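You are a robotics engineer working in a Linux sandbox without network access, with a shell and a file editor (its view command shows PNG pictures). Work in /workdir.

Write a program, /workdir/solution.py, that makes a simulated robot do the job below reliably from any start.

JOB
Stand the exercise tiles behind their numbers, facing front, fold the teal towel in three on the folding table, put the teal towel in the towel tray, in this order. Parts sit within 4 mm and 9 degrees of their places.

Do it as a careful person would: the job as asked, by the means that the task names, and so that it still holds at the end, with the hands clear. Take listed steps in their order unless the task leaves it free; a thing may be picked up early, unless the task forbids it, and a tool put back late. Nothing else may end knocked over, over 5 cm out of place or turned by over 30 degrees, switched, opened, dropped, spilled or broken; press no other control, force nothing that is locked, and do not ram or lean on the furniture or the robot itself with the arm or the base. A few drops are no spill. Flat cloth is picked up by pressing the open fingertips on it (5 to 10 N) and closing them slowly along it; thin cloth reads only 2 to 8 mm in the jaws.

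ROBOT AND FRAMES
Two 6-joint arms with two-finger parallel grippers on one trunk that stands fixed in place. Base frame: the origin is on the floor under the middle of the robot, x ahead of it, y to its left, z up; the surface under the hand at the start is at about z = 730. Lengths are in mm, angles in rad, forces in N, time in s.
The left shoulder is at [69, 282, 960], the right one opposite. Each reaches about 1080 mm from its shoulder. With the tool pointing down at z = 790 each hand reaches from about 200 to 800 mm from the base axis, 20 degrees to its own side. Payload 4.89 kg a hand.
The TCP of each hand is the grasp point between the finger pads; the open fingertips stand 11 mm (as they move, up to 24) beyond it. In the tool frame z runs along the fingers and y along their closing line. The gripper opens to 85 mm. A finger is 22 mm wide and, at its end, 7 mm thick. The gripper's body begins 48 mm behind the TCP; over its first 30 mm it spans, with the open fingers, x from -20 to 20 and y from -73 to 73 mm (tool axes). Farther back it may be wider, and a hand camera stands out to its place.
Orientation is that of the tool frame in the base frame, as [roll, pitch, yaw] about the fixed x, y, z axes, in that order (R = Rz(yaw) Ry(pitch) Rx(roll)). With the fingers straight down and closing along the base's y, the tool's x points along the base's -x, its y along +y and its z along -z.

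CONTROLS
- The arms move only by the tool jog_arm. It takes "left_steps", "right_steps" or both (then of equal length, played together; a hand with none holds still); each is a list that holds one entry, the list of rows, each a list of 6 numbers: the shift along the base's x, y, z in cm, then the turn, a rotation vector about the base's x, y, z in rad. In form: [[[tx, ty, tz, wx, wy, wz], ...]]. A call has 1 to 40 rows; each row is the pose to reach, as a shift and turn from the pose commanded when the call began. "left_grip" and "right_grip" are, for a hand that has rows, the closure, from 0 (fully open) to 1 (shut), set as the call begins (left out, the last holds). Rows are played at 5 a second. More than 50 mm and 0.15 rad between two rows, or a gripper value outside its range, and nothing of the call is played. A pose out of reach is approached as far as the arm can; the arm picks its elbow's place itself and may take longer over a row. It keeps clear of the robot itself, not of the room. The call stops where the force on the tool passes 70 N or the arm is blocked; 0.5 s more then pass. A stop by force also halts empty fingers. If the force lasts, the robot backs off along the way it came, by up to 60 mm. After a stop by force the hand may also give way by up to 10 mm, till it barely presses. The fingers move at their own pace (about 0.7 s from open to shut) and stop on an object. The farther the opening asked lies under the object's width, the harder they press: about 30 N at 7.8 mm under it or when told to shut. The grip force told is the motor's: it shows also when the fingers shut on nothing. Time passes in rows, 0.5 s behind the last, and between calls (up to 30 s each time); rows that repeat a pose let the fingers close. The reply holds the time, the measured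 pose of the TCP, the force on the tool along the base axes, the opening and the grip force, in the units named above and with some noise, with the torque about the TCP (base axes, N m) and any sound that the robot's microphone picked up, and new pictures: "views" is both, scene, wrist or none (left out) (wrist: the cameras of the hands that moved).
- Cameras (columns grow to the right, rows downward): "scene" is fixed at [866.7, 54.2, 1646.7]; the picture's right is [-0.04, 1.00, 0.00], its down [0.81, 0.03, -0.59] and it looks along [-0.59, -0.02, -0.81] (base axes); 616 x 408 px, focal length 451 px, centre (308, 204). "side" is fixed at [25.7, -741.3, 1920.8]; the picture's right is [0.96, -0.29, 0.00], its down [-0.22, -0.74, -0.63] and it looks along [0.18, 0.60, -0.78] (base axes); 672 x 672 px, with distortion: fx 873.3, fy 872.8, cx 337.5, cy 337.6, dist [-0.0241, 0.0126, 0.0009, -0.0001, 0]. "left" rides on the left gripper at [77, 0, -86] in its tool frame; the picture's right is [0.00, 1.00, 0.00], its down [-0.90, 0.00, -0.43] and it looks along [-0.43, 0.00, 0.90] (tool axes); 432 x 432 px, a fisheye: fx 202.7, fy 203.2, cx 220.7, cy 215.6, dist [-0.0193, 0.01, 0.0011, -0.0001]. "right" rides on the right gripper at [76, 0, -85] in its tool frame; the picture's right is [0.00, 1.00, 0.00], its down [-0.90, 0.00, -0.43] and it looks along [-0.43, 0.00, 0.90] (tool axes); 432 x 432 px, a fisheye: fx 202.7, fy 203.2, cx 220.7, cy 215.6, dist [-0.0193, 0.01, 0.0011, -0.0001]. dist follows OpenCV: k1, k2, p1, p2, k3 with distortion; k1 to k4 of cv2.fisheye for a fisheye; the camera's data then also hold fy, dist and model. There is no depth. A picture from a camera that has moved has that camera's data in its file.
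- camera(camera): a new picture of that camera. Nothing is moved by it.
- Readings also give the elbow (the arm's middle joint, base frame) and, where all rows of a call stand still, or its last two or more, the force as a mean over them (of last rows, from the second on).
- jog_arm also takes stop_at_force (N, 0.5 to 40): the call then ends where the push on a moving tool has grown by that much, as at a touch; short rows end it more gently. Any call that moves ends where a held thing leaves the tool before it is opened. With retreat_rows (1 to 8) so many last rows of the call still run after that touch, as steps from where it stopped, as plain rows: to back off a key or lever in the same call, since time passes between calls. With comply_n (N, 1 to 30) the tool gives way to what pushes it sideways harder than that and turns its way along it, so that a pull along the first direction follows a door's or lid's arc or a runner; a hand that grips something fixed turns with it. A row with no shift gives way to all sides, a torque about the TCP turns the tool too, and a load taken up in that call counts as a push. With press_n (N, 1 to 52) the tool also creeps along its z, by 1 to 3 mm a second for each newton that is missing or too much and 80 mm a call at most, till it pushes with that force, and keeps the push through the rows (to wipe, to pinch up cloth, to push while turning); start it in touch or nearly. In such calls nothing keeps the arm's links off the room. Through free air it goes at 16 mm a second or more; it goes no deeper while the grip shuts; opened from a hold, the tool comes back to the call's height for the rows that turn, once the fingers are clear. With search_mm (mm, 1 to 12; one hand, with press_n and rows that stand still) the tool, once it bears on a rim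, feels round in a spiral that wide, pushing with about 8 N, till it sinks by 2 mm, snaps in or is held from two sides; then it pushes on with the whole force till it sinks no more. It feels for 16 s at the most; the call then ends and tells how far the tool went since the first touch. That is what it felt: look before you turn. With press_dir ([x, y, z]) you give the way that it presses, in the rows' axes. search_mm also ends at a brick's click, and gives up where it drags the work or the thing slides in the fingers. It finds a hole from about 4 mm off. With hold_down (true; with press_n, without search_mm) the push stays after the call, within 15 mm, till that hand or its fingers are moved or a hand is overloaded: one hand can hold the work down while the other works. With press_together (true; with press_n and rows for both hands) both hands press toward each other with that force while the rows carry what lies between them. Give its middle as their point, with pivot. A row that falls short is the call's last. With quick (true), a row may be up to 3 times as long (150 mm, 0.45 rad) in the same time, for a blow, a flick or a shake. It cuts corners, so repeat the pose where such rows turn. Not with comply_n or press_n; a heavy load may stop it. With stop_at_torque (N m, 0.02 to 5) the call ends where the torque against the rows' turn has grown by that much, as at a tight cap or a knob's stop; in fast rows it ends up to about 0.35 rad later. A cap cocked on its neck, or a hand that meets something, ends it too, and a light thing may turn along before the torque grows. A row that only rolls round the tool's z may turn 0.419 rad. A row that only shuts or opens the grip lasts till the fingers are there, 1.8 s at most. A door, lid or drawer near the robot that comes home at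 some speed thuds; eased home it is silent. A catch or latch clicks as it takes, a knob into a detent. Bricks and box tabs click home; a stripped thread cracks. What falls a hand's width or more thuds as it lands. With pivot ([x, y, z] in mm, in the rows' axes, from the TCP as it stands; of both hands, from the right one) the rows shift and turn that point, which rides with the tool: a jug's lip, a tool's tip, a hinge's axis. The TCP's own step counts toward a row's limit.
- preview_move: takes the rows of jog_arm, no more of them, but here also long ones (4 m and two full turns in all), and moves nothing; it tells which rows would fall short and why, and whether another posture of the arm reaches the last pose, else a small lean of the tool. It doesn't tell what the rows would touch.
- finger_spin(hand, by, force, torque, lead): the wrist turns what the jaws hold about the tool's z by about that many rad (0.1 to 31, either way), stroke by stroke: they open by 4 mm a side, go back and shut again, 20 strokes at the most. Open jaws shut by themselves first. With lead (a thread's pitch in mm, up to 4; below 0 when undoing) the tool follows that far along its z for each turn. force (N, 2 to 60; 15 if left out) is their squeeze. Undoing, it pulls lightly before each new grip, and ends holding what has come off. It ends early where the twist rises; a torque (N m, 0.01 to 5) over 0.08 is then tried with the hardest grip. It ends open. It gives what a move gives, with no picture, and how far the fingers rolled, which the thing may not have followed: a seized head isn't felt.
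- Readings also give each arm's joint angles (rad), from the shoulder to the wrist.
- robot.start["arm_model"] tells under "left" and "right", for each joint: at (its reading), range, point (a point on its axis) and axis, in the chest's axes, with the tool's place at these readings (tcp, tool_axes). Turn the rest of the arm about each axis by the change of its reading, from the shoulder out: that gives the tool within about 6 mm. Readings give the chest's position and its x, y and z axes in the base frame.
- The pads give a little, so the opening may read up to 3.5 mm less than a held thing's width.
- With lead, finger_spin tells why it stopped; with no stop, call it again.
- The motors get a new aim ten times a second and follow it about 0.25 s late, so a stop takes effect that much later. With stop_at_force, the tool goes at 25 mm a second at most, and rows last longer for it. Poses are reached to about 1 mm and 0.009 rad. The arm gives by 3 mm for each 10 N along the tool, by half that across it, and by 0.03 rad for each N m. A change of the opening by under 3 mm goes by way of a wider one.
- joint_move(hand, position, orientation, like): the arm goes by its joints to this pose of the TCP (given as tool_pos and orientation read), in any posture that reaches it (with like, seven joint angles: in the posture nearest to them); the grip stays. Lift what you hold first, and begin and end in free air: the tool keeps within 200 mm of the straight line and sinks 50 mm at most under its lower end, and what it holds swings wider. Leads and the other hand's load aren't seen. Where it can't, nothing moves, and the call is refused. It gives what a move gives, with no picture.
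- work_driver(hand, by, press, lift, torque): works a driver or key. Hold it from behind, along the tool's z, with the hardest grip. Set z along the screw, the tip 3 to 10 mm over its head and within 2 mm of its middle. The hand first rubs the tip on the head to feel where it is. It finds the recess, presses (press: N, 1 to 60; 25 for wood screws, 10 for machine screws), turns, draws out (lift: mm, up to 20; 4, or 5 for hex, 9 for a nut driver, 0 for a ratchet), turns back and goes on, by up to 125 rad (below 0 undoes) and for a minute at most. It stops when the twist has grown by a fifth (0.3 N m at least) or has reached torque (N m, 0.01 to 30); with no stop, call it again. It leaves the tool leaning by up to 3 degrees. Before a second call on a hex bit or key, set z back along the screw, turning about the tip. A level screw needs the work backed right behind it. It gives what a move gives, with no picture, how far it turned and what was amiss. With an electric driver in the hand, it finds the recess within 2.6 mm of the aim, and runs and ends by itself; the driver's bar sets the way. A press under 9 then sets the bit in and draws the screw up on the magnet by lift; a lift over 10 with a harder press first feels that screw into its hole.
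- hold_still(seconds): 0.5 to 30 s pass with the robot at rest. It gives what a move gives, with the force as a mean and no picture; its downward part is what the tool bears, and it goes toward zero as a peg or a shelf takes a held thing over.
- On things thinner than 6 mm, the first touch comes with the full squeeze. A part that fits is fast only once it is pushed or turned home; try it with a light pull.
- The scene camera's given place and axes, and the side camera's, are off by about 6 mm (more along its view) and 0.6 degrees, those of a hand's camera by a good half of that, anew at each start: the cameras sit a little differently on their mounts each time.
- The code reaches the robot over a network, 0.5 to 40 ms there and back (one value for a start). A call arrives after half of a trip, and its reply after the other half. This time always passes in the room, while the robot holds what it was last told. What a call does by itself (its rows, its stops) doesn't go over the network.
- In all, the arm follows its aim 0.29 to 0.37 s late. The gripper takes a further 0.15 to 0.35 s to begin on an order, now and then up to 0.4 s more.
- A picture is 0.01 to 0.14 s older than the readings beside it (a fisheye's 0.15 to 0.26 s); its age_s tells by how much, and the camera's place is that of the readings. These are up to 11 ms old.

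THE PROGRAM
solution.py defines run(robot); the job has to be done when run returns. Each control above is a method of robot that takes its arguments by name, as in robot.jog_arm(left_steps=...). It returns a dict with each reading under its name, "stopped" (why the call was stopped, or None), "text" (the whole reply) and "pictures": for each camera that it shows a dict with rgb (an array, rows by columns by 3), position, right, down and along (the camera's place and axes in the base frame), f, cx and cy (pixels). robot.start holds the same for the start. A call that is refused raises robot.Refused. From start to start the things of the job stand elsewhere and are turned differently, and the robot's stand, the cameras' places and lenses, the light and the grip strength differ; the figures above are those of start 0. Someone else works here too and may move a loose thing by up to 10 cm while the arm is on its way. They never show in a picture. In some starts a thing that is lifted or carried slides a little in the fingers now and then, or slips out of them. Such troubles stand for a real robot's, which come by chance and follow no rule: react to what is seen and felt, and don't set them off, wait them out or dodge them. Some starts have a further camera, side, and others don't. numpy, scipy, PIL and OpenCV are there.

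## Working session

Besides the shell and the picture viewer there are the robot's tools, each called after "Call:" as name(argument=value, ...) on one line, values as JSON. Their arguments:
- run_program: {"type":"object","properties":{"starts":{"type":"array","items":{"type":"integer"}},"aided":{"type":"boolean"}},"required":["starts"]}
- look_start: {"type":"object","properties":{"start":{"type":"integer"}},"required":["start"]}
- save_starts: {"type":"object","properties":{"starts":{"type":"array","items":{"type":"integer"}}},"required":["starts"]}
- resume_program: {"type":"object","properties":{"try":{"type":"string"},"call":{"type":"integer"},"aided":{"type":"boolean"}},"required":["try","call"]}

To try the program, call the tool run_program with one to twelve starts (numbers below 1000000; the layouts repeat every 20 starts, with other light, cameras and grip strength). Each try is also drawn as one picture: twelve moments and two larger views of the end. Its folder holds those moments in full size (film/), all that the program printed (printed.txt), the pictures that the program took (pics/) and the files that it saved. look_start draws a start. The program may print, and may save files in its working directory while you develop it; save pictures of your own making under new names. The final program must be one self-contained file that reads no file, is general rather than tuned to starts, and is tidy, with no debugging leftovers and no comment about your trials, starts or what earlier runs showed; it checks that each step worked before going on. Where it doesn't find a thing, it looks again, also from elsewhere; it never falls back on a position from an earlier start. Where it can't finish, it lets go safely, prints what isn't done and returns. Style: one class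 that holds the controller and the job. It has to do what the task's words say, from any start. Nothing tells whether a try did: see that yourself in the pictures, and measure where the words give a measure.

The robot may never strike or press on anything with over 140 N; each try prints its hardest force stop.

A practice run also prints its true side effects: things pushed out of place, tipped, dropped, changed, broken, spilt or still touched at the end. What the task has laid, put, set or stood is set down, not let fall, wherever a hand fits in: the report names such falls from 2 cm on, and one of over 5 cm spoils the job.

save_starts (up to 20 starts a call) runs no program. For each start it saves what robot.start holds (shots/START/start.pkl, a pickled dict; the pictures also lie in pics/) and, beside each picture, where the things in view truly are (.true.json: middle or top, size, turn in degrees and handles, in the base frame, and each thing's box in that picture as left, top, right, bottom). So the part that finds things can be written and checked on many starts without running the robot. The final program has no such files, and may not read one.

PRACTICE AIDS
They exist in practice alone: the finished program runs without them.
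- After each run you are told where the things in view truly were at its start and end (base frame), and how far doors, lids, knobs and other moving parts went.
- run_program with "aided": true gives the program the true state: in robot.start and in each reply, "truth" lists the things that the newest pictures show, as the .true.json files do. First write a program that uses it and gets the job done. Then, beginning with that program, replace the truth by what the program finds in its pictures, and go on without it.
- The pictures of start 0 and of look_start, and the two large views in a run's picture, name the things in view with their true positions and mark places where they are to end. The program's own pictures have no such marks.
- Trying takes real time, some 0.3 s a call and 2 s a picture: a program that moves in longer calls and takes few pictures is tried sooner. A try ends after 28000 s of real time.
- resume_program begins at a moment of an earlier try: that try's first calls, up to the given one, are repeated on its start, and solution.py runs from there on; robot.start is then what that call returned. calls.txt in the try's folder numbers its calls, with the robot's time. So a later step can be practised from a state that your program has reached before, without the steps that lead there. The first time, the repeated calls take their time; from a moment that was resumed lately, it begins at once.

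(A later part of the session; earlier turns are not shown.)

View /workdir/pics/m.png

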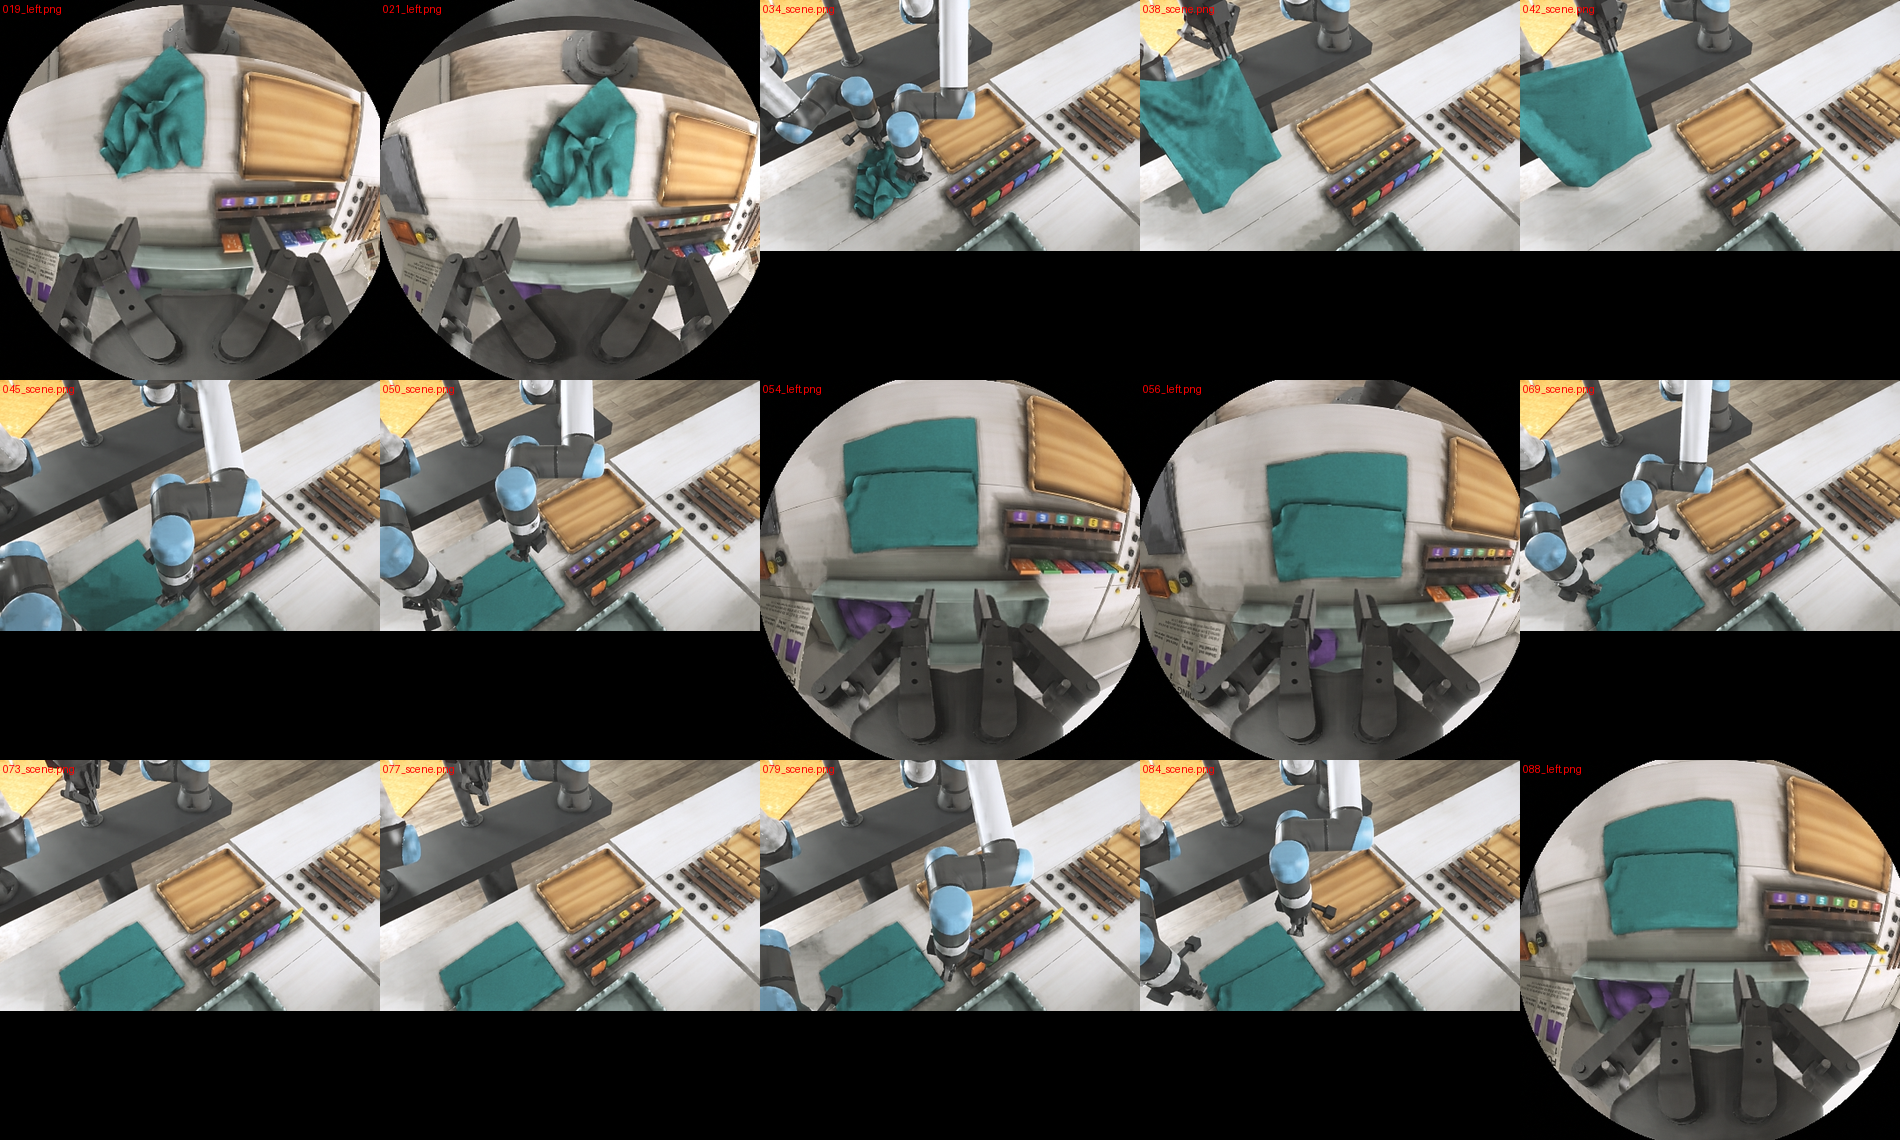

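```bash
cd /workdir && ls && cat build.sh lg.sh && cat src/00_head.py src/10_move.py
```

```text
__pycache__
build.sh
crop.py
devlib.py
e1.py
e2.py
e3.py
e4.py
e5.py
e6.py
inhand.py
last.sh
lg.sh
mont.py
off.py
pics
runs
shots
solution.py
src
start0
summ.py
t1.py
t2.py
t3.py
t4.py
t5.py
t6.py
vis.py
x1.py
x2.py
x3.py
#!/bin/bash
# build.sh [extra file]: development build; build.sh final: without the debugging lines
cd /workdir
if [ "$1" = final ]; then cat src/*.py | grep -v '# DEBUG$' > solution.py
else cat src/*.py $1 > solution.py; fi
python3 -m py_compile solution.py
#!/bin/bash
# lg.sh run from [to]: compact log
awk -v a=$2 -v b=${3:-99999} '{n=substr($1,2)+0; if(n>=a&&n<=b) print}' runs/$1/log.txt | sed 's/  */ /g; s/\[ /[/g; s/ \]/]/g; s/stopped in row//; s/the force on the tool changed by as much.*/TOUCH/; s/ g[0-9.]* / /g' | cut -c1-${4:-210}
"""Stand the exercise tiles behind their numbers, fold the towel in three, put it in its tray.

Lengths are in mm and forces in N, in the robot's base frame.
"""
import itertools

import cv2
import numpy as np
from scipy.ndimage import gaussian_filter1d, map_coordinates, minimum_filter1d
from scipy.optimize import least_squares
from scipy.spatial.transform import Rotation

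HANDS = ("left", "right")
UP = np.array([0.0, 0.0, 1.0])
TABLE_Z = 730.0
CLEAR = TABLE_Z + 135  # a hand this high passes over all that stands on the table

# Left arm: its base axis at shoulder height; the wrist's offsets back from the TCP, sideways and inward.
SHOULDER = np.array([60.0, 420.0, 960.0])
WRIST = (242.0, 127.0, 100.0)

# Gripper, in its tool frame.
CAMERA_AT = np.array([77.0, 0.0, -86.0])
FULL_OPENING = 85.0
TIP = 24.0

# Tiles and stand. Their frames: x along the row from 1 to 7, y to the back, z up.
COLOURS = (  # hue, its spread, least saturation, least chroma
    (3, 13, 0.45, 0.22), (26, 12, 0.5, 0.25), (56, 16, 0.33, 0.25), (122, 22, 0.26, 0.11),
    (182, 22, 0.28, 0.12), (221, 22, 0.28, 0.12), (267, 22, 0.28, 0.12))
TILE = np.array([45.0, 8.0, 74.0])
PITCH = 53.0
STAND_TOP = TABLE_Z + 26.0
SLOT_DEPTH = 16.0
LABEL = np.array([31.0, 20.0])
LABEL_AHEAD = 20.3
TILE_Z = STAND_TOP - SLOT_DEPTH + TILE[2] / 2

# Towel and tray.
TOWEL_HUE, WOOD_HUE = 182, 33
LENGTH, WIDTH = 450.0, 300.0
DEPTH, JAWS = 40.0, 36.0
CLOTH_Z = TABLE_Z + 4
TRAY, TRAY_RIM, TRAY_FLOOR = np.array([230.0, 340.0]), TABLE_Z + 30, TABLE_Z + 5
MAP_ORIGIN, MAP_CELL, MAP_SHAPE = np.array([60.0, -1000.0]), 2.0, (460, 850)


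class Job:
    """The robot's controller and the job that it does."""

    class Failed(Exception):
        """A step cannot be finished."""

    class Slipped(Exception):
        """What a hand held has left it."""

    def __init__(self, robot):
        self.robot = robot
        self.state = robot.start
        self.mounts = {hand: np.zeros(6) for hand in HANDS}
        self.stand = None
        self.tiles = {}
        self.tray = None
        self.calls, self.file = 0, open("log.txt", "w")  # DEBUG

    def log(self, *what):  # DEBUG
        with np.printoptions(precision=2, suppress=True, linewidth=250):  # DEBUG
            print(f"[{self.calls} {self.state['time']}]", *what, file=self.file, flush=True)  # DEBUG
 # DEBUG
    def snap(self, name, camera="scene"):  # DEBUG
        if not self.robot.start.get("truth"):  # DEBUG
            return  # DEBUG
        self.calls += 1  # DEBUG
        truth = self.robot.camera(camera=camera).get("truth", [])  # DEBUG
        self.log("snap", name, *[(np.array(t["own_corners"]).astype(int).tolist(), t["top_z"], t["lies_open"]) for t in truth if t["name"] == "teal towel"])  # DEBUG
 # DEBUG
    def mark(self, name):  # DEBUG
        import pickle, base64  # DEBUG
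        keep = {k: v for k, v in vars(self).items() if k not in ("robot", "state", "file", "mask", "truth")}  # DEBUG
        open("marks.txt", "a").write(f"{name} {self.calls} {base64.b64encode(pickle.dumps(keep)).decode()}\n")  # DEBUG
        self.log("mark", name)  # DEBUG
 # DEBUG
    # ------------------------------------------------------------------ arms

    def place(self, hand):
        return np.array(self.state[hand + "_tool_pos"], float)

    def axes(self, hand):
        return Rotation.from_euler("xyz", self.state[hand + "_orientation"]).as_matrix()

    def force(self, hand):
        return np.array(self.state.get(hand + "_mean force", self.state[hand + "_force"]), float)

    def opening(self, hand):
        return self.state[hand + "_grip_width"]

    @staticmethod
    def unit(vector):
        vector = np.asarray(vector, float)
        return vector / np.linalg.norm(vector)

    @staticmethod
    def turn(axis, degrees):
        return Rotation.from_rotvec(np.asarray(axis, float) * np.radians(degrees)).as_matrix()

    @classmethod
    def down(cls, camera_side):
        """Tool axes with the fingers straight down and the camera on this side."""
        x = cls.unit([camera_side[0], camera_side[1], 0.0])
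        return np.stack([x, np.cross(-UP, x), -UP], axis=1)

    @classmethod
    def lean(cls, hand, place, axes, about=None):
        """These axes, leant as little as it takes to bring the wrist into the arm's easy reach."""
        reach = np.asarray(place, float) - SHOULDER * [1, 1 if hand == "left" else -1, 1]
        about = cls.unit(np.cross(UP, reach)) if about is None else about
        for degrees in sorted(range(-39, 40, 3), key=abs):
            leant = cls.turn(about, degrees) @ axes
            wrist = reach - leant[:, 2] * WRIST[0]
            out = wrist[0] ** 2 + wrist[1] ** 2 - WRIST[1] ** 2
            if out > 130 ** 2 and 170 < np.hypot(np.sqrt(out) - WRIST[2], wrist[2]) < 780:
                return leant
        return axes

    @staticmethod
    def rows(poses, base):
        return [[np.r_[(place - base[0]) / 10, Rotation.from_matrix(axes @ base[1].T).as_rotvec()].tolist()
                 for place, axes in poses]]

    def jog(self, steps, opening=None, **options):
        """One call of jog_arm; the opening is one for all its hands, or one for each."""
        for hand, rows in steps.items():
            options[hand + "_steps"] = rows
            width = opening.get(hand) if isinstance(opening, dict) else opening
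            if width is not None:
                options[hand + "_grip"] = float(np.clip(1 - width / FULL_OPENING, 0, 1))
        self.state = self.robot.jog_arm(**options)
        self.calls += 1  # DEBUG
        self.log("  jog", *[f"{h[0]} {self.place(h)} F{self.force(h)} w{self.opening(h)} g{self.state[h + '_grasp_force']}" for h in steps], (self.state["stopped"] or "")[:150], *[l[:170] for l in self.state["text"].split("\n") if "reach" in l or not l.startswith(("left", "right", "chest", "time", "stopped in row"))])  # DEBUG
        return self.state["stopped"]

    def travel(self, paths, step=40.0, rest=2, exact=True, **options):
        """Take the hands together through their lists of (place, axes or None), step mm a row.

        Returns why the move was stopped, or None.
        """
        poses = {hand: [(self.place(hand), self.axes(hand))] for hand in paths}
        for goals in zip(*paths.values()):
            legs = {}
            for hand, (place, axes) in zip(paths, goals):
                start, held = poses[hand][-1]
                twist = Rotation.from_matrix((held if axes is None else axes) @ held.T).as_rotvec()
                legs[hand] = (start, held, np.asarray(place, float) - start, twist)
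            count = int(np.ceil(max(max(np.linalg.norm(shift) / step, np.linalg.norm(twist) / 0.13, 1)
                                    for _, _, shift, twist in legs.values())))
            for hand, (start, held, shift, twist) in legs.items():
                poses[hand] += [(start + shift * t, Rotation.from_rotvec(twist * t).as_matrix() @ held)
                                for t in np.arange(1, count + 1) / count]
        for hand in paths:
            poses[hand] += poses[hand][-1:] * rest
        for first in range(1, len(poses[hand]), 40):
            stopped = self.jog({hand: self.rows(poses[hand][first:first + 40], poses[hand][first - 1])
                                for hand in paths}, **options)
            if stopped:
                if "stop_at_force" in options and "as much as was asked" in stopped:
                    return stopped
                raise (self.Slipped if self.lost(stopped) else self.Failed)(stopped)
        for hand in paths:
            if exact and np.linalg.norm(self.place(hand) - poses[hand][-1][0]) > 10:
                raise self.Failed(f"the {hand} hand does not reach {poses[hand][-1][0].round()}")
        return None

    @staticmethod
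    def lost(stopped):
        return "force" not in stopped and "blocked" not in stopped

    def move(self, hand, place, axes=None, **options):
        return self.travel({hand: [(place, axes)]}, **options)

    def settle(self, hand, place, axes, within=0.6):
        """Move, and correct what the joints leave over."""
        self.move(hand, place, axes)
        for _ in range(4):
            if np.linalg.norm((self.place(hand) - place)[:2]) < within:
                break
            self.move(hand, place, axes, rest=1)

    def fly(self, hand, place, axes, clear, **options):
        """Go to a pose by way of a height at which the hand clears what stands on the table."""
        here, place = self.place(hand), np.asarray(place, float)
        path = [([*here[:2], clear], None)] if here[2] < clear - 3 else []
        if place[2] < clear - 3:
            path.append(([*place[:2], clear], axes))
        self.travel({hand: path + [(place, axes)]}, **options)

    def park(self, hand):
        """Take a hand up and over to its own side, out of the other's way."""
        self.fly(hand, [450, 540 if hand == "left" else -560, 1060], self.down([-1, 0]), 1000, rest=0, exact=False)

    def stay(self, hands, rows=3, **options):
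        return self.jog({hand: [[[0.0] * 6] * rows] for hand in hands}, **options)

    def touch(self, hand, place, axes=None, force=4.0, step=5.0):
        """Go gently toward a place; True if the hand met something on the way."""
        return bool(self.move(hand, place, axes, step=step, rest=1, stop_at_force=force))

    def reaches(self, hand, poses):
        """Whether the arm can follow these poses from where it is."""
        self.calls += 1  # DEBUG
        reply = self.robot.preview_move(**{hand + "_steps": self.rows(
            [(np.asarray(place, float), axes) for place, axes in poses], (self.place(hand), self.axes(hand)))})
        self.log("  preview", hand, poses[-1][0], reply["text"][:150])  # DEBUG
        return "fall short" not in reply["text"]

    def look(self, hand):
        self.calls += 1  # DEBUG
        reply = self.robot.camera(camera=hand)
        self.truth = reply.get("truth", [])  # DEBUG
        self.log("  look", hand, *[f"{t['name']} {t.get('own_corners', t['centre'])} {t.get('yaw', '')} {t.get('tilt', '')};" for t in self.truth if t["name"] in getattr(self, "watch", ())])  # DEBUG
        return self.develop(hand, reply["pictures"][hand])

    def look_from(self, hand, eye, axes, clear=CLEAR):
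        """A picture with the hand's camera at this place."""
        place = np.asarray(eye, float) - axes @ CAMERA_AT
        self.fly(hand, place, self.lean(hand, place, axes), clear, rest=3, exact=False)
        return self.look(hand)
```

```bash
cd /workdir && cat src/20_see.py src/30_tiles.py
```

```text
    # ------------------------------------------------------------------ pictures

    def develop(self, name, picture):
        """A picture with its colour cast taken out, as hue and chroma, and its camera."""
        rgb = picture["rgb"].astype(np.float32)
        high, low = rgb.max(-1), rgb.min(-1)
        grey = rgb[(high > 110) & (high < 250) & (high - low < 0.2 * high)]
        if len(grey) > 500:
            rgb /= np.median(grey / grey.mean(-1, keepdims=True), axis=0)
        hue, saturation, value = cv2.split(cv2.cvtColor(rgb / 255, cv2.COLOR_RGB2HSV))
        axes = np.stack([picture["right"], picture["down"], picture["along"]], axis=1)
        return dict(picture, name=name, hue=hue, saturation=saturation, value=value,
                    chroma=saturation * value, axes=Rotation.from_matrix(axes).as_matrix())

    def camera_pose(self, view, mount=None):
        mount = self.mounts[view["name"]] if mount is None else mount
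        return (view["position"] + view["axes"] @ mount[:3],
                view["axes"] @ Rotation.from_rotvec(mount[3:]).as_matrix())

    @staticmethod
    def fisheye(view, angle):
        return angle * np.polyval(np.r_[view["dist"][::-1], 1.0], angle * angle)

    def project(self, view, points, mount=None):
        """The pixels at which a hand's camera sees these points."""
        origin, axes = self.camera_pose(view, mount)
        local = (np.asarray(points, float) - origin) @ axes
        across = np.linalg.norm(local[..., :2], axis=-1) + 1e-9
        scale = self.fisheye(view, np.arctan2(across, local[..., 2])) / across
        return local[..., :2] * scale[..., None] * [view["f"], view["fy"]] + [view["cx"], view["cy"]]

    def rays(self, view, pixels):
        """The camera's place, and the directions in which it sees these pixels."""
        origin, axes = self.camera_pose(view)
        flat = (np.asarray(pixels, float) - [view["cx"], view["cy"]]) / [view["f"], view["fy"]]
        radius = np.linalg.norm(flat, axis=-1, keepdims=True) + 1e-9
        angles = np.linspace(0, 1.6, 400)
        angle = np.interp(radius, self.fisheye(view, angles), angles)
        return origin, np.concatenate([flat / radius * np.sin(angle), np.cos(angle)], -1) @ axes.T

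    def on_level(self, view, pixels, z):
        """The points at height z that these pixels show."""
        origin, rays = self.rays(view, pixels)
        return origin + rays * (z - origin[2]) / np.minimum(rays[..., 2:], -0.05)

    @staticmethod
    def sample(image, pixels):
        return map_coordinates(image, [pixels[..., 1], pixels[..., 0]], order=1)

    @staticmethod
    def near_hue(view, hue, spread):
        return np.exp(-(((view["hue"] - hue + 180) % 360 - 180) / spread) ** 4)

    def colour(self, view, number):
        """How strongly each pixel has the colour of this tile (0 for tile 1)."""
        if number not in view:
            view[number] = view["chroma"] * self.near_hue(view, *COLOURS[number][:2])
        return view[number]

    def patches(self, view, number, z):
        """Middle, area and outline at height z of each patch in a tile's colour."""
        mask = (view["saturation"] > COLOURS[number][2]) & (self.colour(view, number) > COLOURS[number][3])
        mask = cv2.morphologyEx(mask.astype(np.uint8), cv2.MORPH_CLOSE, np.ones((3, 3)))
        found = []
        for contour in cv2.findContours(mask, cv2.RETR_EXTERNAL, cv2.CHAIN_APPROX_NONE)[0]:
            if len(contour) < 10:
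                continue
            outline = self.on_level(view, cv2.convexHull(contour)[:, 0], z)
            moments = cv2.moments(outline[:, :2].astype(np.float32))
            if moments["m00"] > 60:
                middle = np.array([moments["m10"], moments["m01"], z * moments["m00"]]) / moments["m00"]
                found.append((middle, moments["m00"], outline))
        return found

    def edges(self, view, image, points, outward, reach, faint):
        """Where paint ends near these points of an outline: which points, pixels, normals."""
        pixels = self.project(view, points)
        tangent = self.project(view, points + np.cross(outward, points - self.camera_pose(view)[0]) * 1e-3) - pixels
        normal = tangent[:, ::-1] * [1, -1] / (np.linalg.norm(tangent, axis=1, keepdims=True) + 1e-9)
        normal *= np.sign(np.sum(normal * (self.project(view, points + outward) - pixels), 1))[:, None]
        steps = np.arange(-reach - 2, reach + 2.01, 0.25)
        profile = self.sample(image, pixels[:, None] + normal[:, None] * steps[:, None])
        inner, outer = profile[:, :-12], profile[:, 12:]
        fall = (inner - outer) * (1 - 0.3 * np.abs(steps[6:-6]) / reach) * (outer < 0.6 * inner)
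        rows, best = np.arange(len(points)), fall.argmax(1)
        inner, outer = inner[rows, best], outer[rows, best]
        window = profile[rows[:, None], best[:, None] + np.arange(13)]
        share = np.clip((window - outer[:, None]) / (inner - outer + 1e-6)[:, None], 0, 1)
        offset = steps[best] + 0.25 * (share.sum(1) - 0.5)
        seen = (fall[rows, best] > faint) & (np.abs(offset) < reach)
        seen &= np.linalg.norm(pixels - [view["cx"], view["cy"]], axis=1) < 0.47 * image.shape[0]
        return seen, (pixels + normal * offset[:, None])[seen], normal[seen]

    @staticmethod
    def shifted(pose, change):
        """A pose (place, axes) after a shift and a turn in its own frame."""
        return pose[0] + pose[1] @ change[:3], pose[1] @ Rotation.from_rotvec(change[3:6]).as_matrix()

    def fit(self, views, outline, pose, slack, calibrate=None, reaches=(6, 3, 2), faint=0.06):
        """Fit a thing's pose, and a camera's seat if one is named, to the colour edges in views.

        outline(eye) gives, for an eye in the thing's frame, (tile number, points, outward
        directions); slack says how far each of the six numbers of the pose may be off.
        Returns the pose and the share of the outline that lies on an edge.
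        """
        scale = np.r_[slack, 1.0, 4.0, 4.0, 4.0, 0.008, 0.008, 0.008]
        x = np.zeros(13 if calibrate else 7)
        if calibrate:
            x[7:] = self.mounts[calibrate] / scale[7:]
        for reach in reaches:
            place, axes = self.shifted(pose, x[:6] * scale[:6])
            matches, total = [], 0
            for view in views:
                for number, points, outward in outline((self.camera_pose(view)[0] - place) @ axes):
                    seen, pixels, normal = self.edges(view, self.colour(view, number),
                                                      place + points @ axes.T, outward @ axes.T, reach, faint)
                    matches.append((view, points[seen], pixels, normal))
                    total += len(points)
            matches = [(view, *(np.concatenate([m[i] for m in matches if m[0] is view]) for i in (1, 2, 3)))
                       for view in views if any(m[0] is view for m in matches)]
            if sum(len(m[1]) for m in matches) < 4:
                return pose, 0.0

            def misses(x):
                place, axes = self.shifted(pose, x[:6] * scale[:6])
                return np.concatenate([
                    np.sum((self.project(view, place + points @ axes.T,
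                                         x[7:] * scale[7:] if view["name"] == calibrate else None)
                            - pixels) * normal, 1) + 0.3 * x[6]
                    for view, points, pixels, normal in matches])

            def cost(x):
                miss = misses(x)
                return np.r_[2 * miss / (1 + (miss * 2 / reach) ** 2) ** 0.25, x]

            x = least_squares(cost, x, max_nfev=12).x
            if calibrate:
                self.mounts[calibrate] = x[7:] * scale[7:]
        self.rms = np.sqrt(np.mean(np.minimum(misses(x) ** 2, 1))), x[6] * 0.3  # DEBUG
        return self.shifted(pose, x[:6] * scale[:6]), np.sum(np.abs(misses(x)) < 1.0) / total

    # ------------------------------------------------------------------ stand and tiles in pictures

    @staticmethod
    def level_axes(along):
        """Upright axes whose x runs in this direction on the table."""
        x = np.array([along[0], along[1], 0.0]) / np.hypot(along[0], along[1])
        return np.stack([x, np.cross(UP, x), UP], axis=1)

    @staticmethod
    def label_outline(numbers):
        """The labels' edges in the stand's frame, whose origin is the mouth of the middle slot."""
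        rim = [((side * LABEL[0] / 2, y, 0), (side, 0, 0)) for side in (-1, 1) for y in (-6, -2, 2, 6)]
        rim += [((x, side * LABEL[1] / 2, 0), (0, side, 0)) for side in (-1, 1) for x in (-11, -8.5, 8.5, 11)]
        points, outward = np.array(rim, float).transpose(1, 0, 2)
        return lambda eye: [(n, points + [(n - 3) * PITCH, -LABEL_AHEAD, 0], outward) for n in numbers]

    def spot_stand(self, view):
        """The stand's rough pose from the row of coloured labels, or None."""
        area = LABEL.prod()
        spots = [(n, middle) for n in range(7) for middle, size, _ in self.patches(view, n, STAND_TOP)
                 if 0.35 * area < size < 1.5 * area]
        best = []
        for (a, at_a), (b, at_b) in itertools.combinations(spots, 2):
            if a != b and abs(np.linalg.norm(at_b - at_a) / (b - a) / PITCH - 1) < 0.1:
                row = [(n, at) for n, at in spots
                       if np.linalg.norm(at - at_a - (at_b - at_a) * (n - a) / (b - a)) < 7]
                best = max(best, row, key=len)
        if len(best) < 4:
            return None
        along, middle = np.polyfit([n - 3 for n, _ in best], [at for _, at in best], 1)
        axes = self.level_axes(along)
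        return middle + axes[:, 1] * LABEL_AHEAD, axes

    @staticmethod
    def tile_outline(number, sunk=0.0):
        """The edges of a tile that an eye sees against other things, down to where it is sunk."""
        low, high = -TILE / 2 + UP * sunk, TILE / 2

        def outline(eye):
            points, outward = [], []
            for along in range(3):
                a, b = (along + 1) % 3, (along + 2) % 3
                for side_a, side_b in itertools.product((-1, 1), repeat=2):
                    edge, out = np.zeros(3), np.zeros(3)
                    edge[a], edge[b] = (high if side_a > 0 else low)[a], (high if side_b > 0 else low)[b]
                    shows = side_a * (eye[a] - edge[a]) > 0, side_b * (eye[b] - edge[b]) > 0
                    if shows[0] == shows[1] or (sunk and edge[2] < 0):
                        continue
                    out[a], out[b] = side_a, side_b
                    for t in np.linspace(low[along] + 2, high[along] - 2, (8, 4, 8)[along]):
                        edge[along] = t
                        sight = edge - eye
                        normal = np.cross(np.eye(3)[along], sight)
                        points.append(edge.copy())
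                        outward.append(normal * np.sign(normal @ out) / np.linalg.norm(normal))
            return [(number, np.array(points), np.array(outward))]

        return outline

    def spot_tile(self, view, number):
        """The pose of a tile that stands upright in a slot, or None."""
        label = self.stand[0] + self.stand[1] @ [(number - 3) * PITCH, -LABEL_AHEAD, 0]
        label_seen = self.on_level(view, self.project(view, label), TILE_Z + 15)
        best, score = None, 0.5
        for middle, area, outline in self.patches(view, number, TILE_Z + 15):
            if not 200 < area < 9000 or np.linalg.norm(middle - label_seen) < 8:
                continue
            guesses = [self.tiles[number][1]] if number in self.tiles else [self.stand[1]]
            _, (length, width), angle = cv2.minAreaRect(outline[:, :2].astype(np.float32))
            if max(length, width) > 2 * min(length, width):
                along = self.turn(UP, angle + (90 if width > length else 0))[:, 0]
                guesses.append(self.level_axes(along * np.sign(along @ guesses[0][:, 0])))
            for axes in guesses:
                pose, share = self.fit([view], self.tile_outline(number, SLOT_DEPTH),
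                                       (middle - UP * 15, axes), [10, 10, 0.01, 0.001, 0.001, 0.15], reaches=(8, 4, 2))
                if share > score:
                    best, score = pose, share
        self.score = score  # DEBUG
        return best

    # ------------------------------------------------------------------ tiles

    def lookouts(self, hand, near=None):
        """Pictures of the table: from above a place if one is given, then from all over."""
        side = 1 if hand == "left" else -1
        eyes = [(500, 170, 1150), (480, -100, 1120), (600, 350, 1120), (350, 250, 1150), (620, 0, 1100)]
        eyes = [(x, y * side, z) for x, y, z in eyes]
        if near is not None:
            eyes.insert(0, (near[0] - 50, near[1], 1040))
        for eye in eyes:
            yield self.look_from(hand, eye, self.down([-1, 0]))

    def find_stand(self, calibrate=False):
        """Find the stand; with calibrate, also how the left camera sits on its mount."""
        for view in self.lookouts("left", self.stand and self.stand[0]):
            rough = self.spot_stand(view)
            if rough is None:
                continue
            middle, (along, back, _) = rough[0] - rough[1][:, 1] * LABEL_AHEAD, rough[1].T
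            stations = [(middle + UP * 195, self.down(along))]
            if calibrate:
                stations = [(middle - along * 60 + UP * 195, self.down(-along)),
                            (middle - back * 45 + UP * 245, self.turn(along, 15) @ self.down(-back)),
                            (middle + UP * 195, self.down(-back)),
                            (middle + along * 60 + UP * 195, self.down(along))]
            views = [view] + [self.look_from("left", *station) for station in stations]
            mount = self.mounts["left"]
            pose, share = self.fit(views, self.label_outline(range(7)), self.spot_stand(views[-1]) or rough,
                                   [10, 10, 0.5, 0.001, 0.001, 0.05], "left" if calibrate else None, (8, 4, 2, 2))
            self.log("stand", pose[0], pose[1][:, 0], share, self.mounts["left"] * [1, 1, 1, 57, 57, 57])  # DEBUG
            if share > 0.7:
                self.stand = pose
                return view
            self.mounts["left"] = mount
        raise self.Failed("the stand is not to be seen")

    def slot(self, number):
        """The middle of a tile that stands in its slot."""
        return self.stand[0] * [1, 1, 0] + self.stand[1][:, 0] * (number - 3) * PITCH + UP * TILE_Z

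    def in_place(self, number, pose):
        return np.linalg.norm(pose[0] - self.slot(number)) < 4 and pose[1][:, 0] @ self.stand[1][:, 0] > np.cos(0.12)

    def find_tile(self, number):
        """A tile's pose as seen from straight above it."""
        lookouts = self.lookouts("left", self.stand[0] + self.stand[1][:, 1] * 60)
        pose = self.tiles.get(number)
        for _ in range(10):
            if pose is None:
                view = next(lookouts, None)
                if view is None:
                    break
                pose = self.spot_tile(view, number)
                continue
            self.tiles[number] = last = pose
            view = self.look_from("left", pose[0] + UP * 173, self.down(pose[1][:, 0]))
            pose = self.spot_tile(view, number)
            self.log("tile", number + 1, pose and pose[0], self.score)  # DEBUG
            if pose is not None and np.linalg.norm(pose[0] - last[0]) < 20 and self.score > 0.7:
                self.tiles[number] = pose
                return pose
        raise self.Failed(f"tile {number + 1} is not to be seen")

    def in_tool(self, hand, pose):
        return (pose[0] - self.place(hand)) @ self.axes(hand), self.axes(hand).T @ pose[1]

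    def from_tool(self, hand, pose):
        return self.place(hand) + self.axes(hand) @ pose[0], self.axes(hand) @ pose[1]

    def pick_tile(self, number, pose):
        """Take an upright tile by its top; its pose in the tool's frame, or None."""
        axes = self.down(pose[1][:, 0])
        grip = pose[0] + UP * (TILE[2] / 2 - 11)
        self.fly("left", grip + UP * 45, axes, grip[2] + 45, opening=32)
        seen, share = self.fit([self.look("left")], self.tile_outline(number, 68), pose,
                               [3, 3, 0.01, 0.001, 0.001, 0.05], reaches=(4, 2))
        self.log("check", seen[0] - pose[0], share)  # DEBUG
        if share < 0.5 or np.linalg.norm(seen[0] - pose[0]) > 3:
            return None
        if not self.touch("left", grip, axes):
            self.settle("left", grip, axes, 1.3)
            self.stay(["left"], 5, opening=0)
            if 3 < self.opening("left") < 11:
                place, _ = self.in_tool("left", pose)
                return place * [1, 0, 1], np.diag([1.0, -1.0, -1.0])
        self.let_go("left", 32)
        return None

    def let_go(self, hand, opening, rise=55):
        self.stay([hand], 4, opening=opening)
        self.move(hand, self.place(hand) + UP * rise, rest=0)

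    def over_slot(self, number, held, height):
        """The hand's pose that holds the tile upright, this far above its seat."""
        axes = self.stand[1] @ held[1].T
        return self.slot(number) + UP * height - axes @ held[0], axes

    def carry_tile(self, number, held):
        """Bring the held tile over its slot, by the lane behind the stand."""
        back = self.stand[1][:, 1]
        goal, axes = self.over_slot(number, held, SLOT_DEPTH + 16)
        lane = goal + back * 42
        start = np.array([*self.place("left")[:2], lane[2]])
        self.move("left", start, step=15, rest=0)
        self.travel({"left": [(start + back * ((lane - start) @ back), axes), (lane, axes), (goal, axes)]},
                    step=25, rest=3)

    def held_tile(self, view, number, held):
        """The tile's pose in the tool's frame, from where its foot and its top end in the picture."""
        ends = [((x, y, z), (np.sign(x), 0, np.sign(z) * 0.5)) for y in (-1.5, -0.5, 0.5, 1.5)
                for x, z in ((TILE[0] / 2, -TILE[2] / 2), (0.7 - TILE[0] / 2, TILE[2] / 2 - 0.7))]
        points, outward = np.array(ends).transpose(1, 0, 2)
        pose, share = self.fit([view], lambda eye: [(number, points, outward)], self.from_tool("left", held),
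                               [2, 0.01, 4, 0.001, 0.07, 0.001], reaches=(18, 4), faint=0.025)
        seen = self.in_tool("left", pose)
        self.log("held", seen[0] - held[0], Rotation.from_matrix(seen[1] @ held[1].T).as_rotvec()[1] * 57, share, "at", pose[0], [(t["centre"], t["tilt"]) for t in self.truth if t["name"] == "exercise tile" and np.linalg.norm(t["centre"] - pose[0]) < 25])  # DEBUG
        return seen if share > 0.7 and np.linalg.norm(self.foot(seen) - self.foot(held)) > 2.8 else held

    @staticmethod
    def foot(pose):
        return pose[0] - pose[1][:, 2] * TILE[2] / 2

    def feel_into_slot(self, number, held):
        """Put one corner of the tile in, slide till the other drops, and push it home; True if it went."""
        along, back, _ = self.stand[1].T
        seat, upright = self.slot(number) - UP * TILE[2] / 2, self.stand[1] @ held[1].T
        leaning = self.turn(back, 5) @ upright
        aim = seat - along * 2.5 - leaning @ self.foot(held)

        def gap():
            return (self.foot(self.from_tool("left", held)) - seat) @ self.stand[1]

        self.move("left", aim + UP * (SLOT_DEPTH + 6), leaning, step=8, rest=3)
        free = self.force("left")
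        self.touch("left", aim + UP * 7, force=2, step=2)
        self.stay(["left"], 3, press_n=3)
        for _ in range(11):
            push = (self.force("left") - free) @ back
            self.log("   gap", gap(), push)  # DEBUG
            if gap()[2] < 9 or gap()[0] > 3:
                break
            on_rail = gap()[2] > SLOT_DEPTH - 0.5
            step = back * np.clip(0.6 * push - 0.3 * on_rail * gap()[1], -0.8, 0.8) + along * (0.3 if on_rail else 1.0)
            self.move("left", self.place("left") + step, step=1, press_n=3, exact=False)
        if gap()[2] < SLOT_DEPTH - 5:
            below = self.foot(self.from_tool("left", held)) * [1, 1, 0] + UP * (seat[2] - 5)
            self.touch("left", below - upright @ self.foot(held), upright, step=2.5)
        self.log("in", gap())  # DEBUG
        return gap()[2] < 5

    def set_tile(self, number, held):
        """Stand the held tile in its slot."""
        self.carry_tile(number, held)
        for _ in range(6):
            if self.opening("left") < 3:
                raise self.Slipped("the fingers are empty")
            view = self.look("left")
            stand, share = self.fit([view], self.label_outline(range(max(number - 1, 0), min(number + 3, 7))),
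                                    self.stand, [3, 3, 0.01, 0.001, 0.001, 0.003])
            self.log("over slot", number + 1, "stand", (stand[0] - self.stand[0]) @ stand[1], share)  # DEBUG
            if share < 0.5:
                self.move("left", self.place("left") + UP * 90)
                self.find_stand()
                self.fly("left", *self.over_slot(number, held, SLOT_DEPTH + 16), CLEAR + 40, rest=3)
                continue
            self.stand, held = stand, self.held_tile(view, number, held)
            if self.feel_into_slot(number, held):
                self.let_go("left", 28)
                return True
            self.move("left", self.place("left") + UP * 15, step=8, rest=0)
            self.move("left", *self.over_slot(number, held, SLOT_DEPTH + 16), step=8, rest=3)
        raise self.Failed(f"tile {number + 1} does not go into its slot")

    def stand_tiles(self):
        self.park("right")
        view = self.find_stand(calibrate=True)
        for number in range(7):
            pose = self.spot_tile(view, number)
            if pose is not None:
                self.tiles[number] = pose
        for number in range(7):
            for _ in range(4):
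                pose = self.find_tile(number)
                if self.in_place(number, pose):
                    break
                held = self.pick_tile(number, pose)
                if held is not None and self.set_tile(number, held):
                    self.tiles[number] = self.slot(number), self.stand[1]
                    break
```

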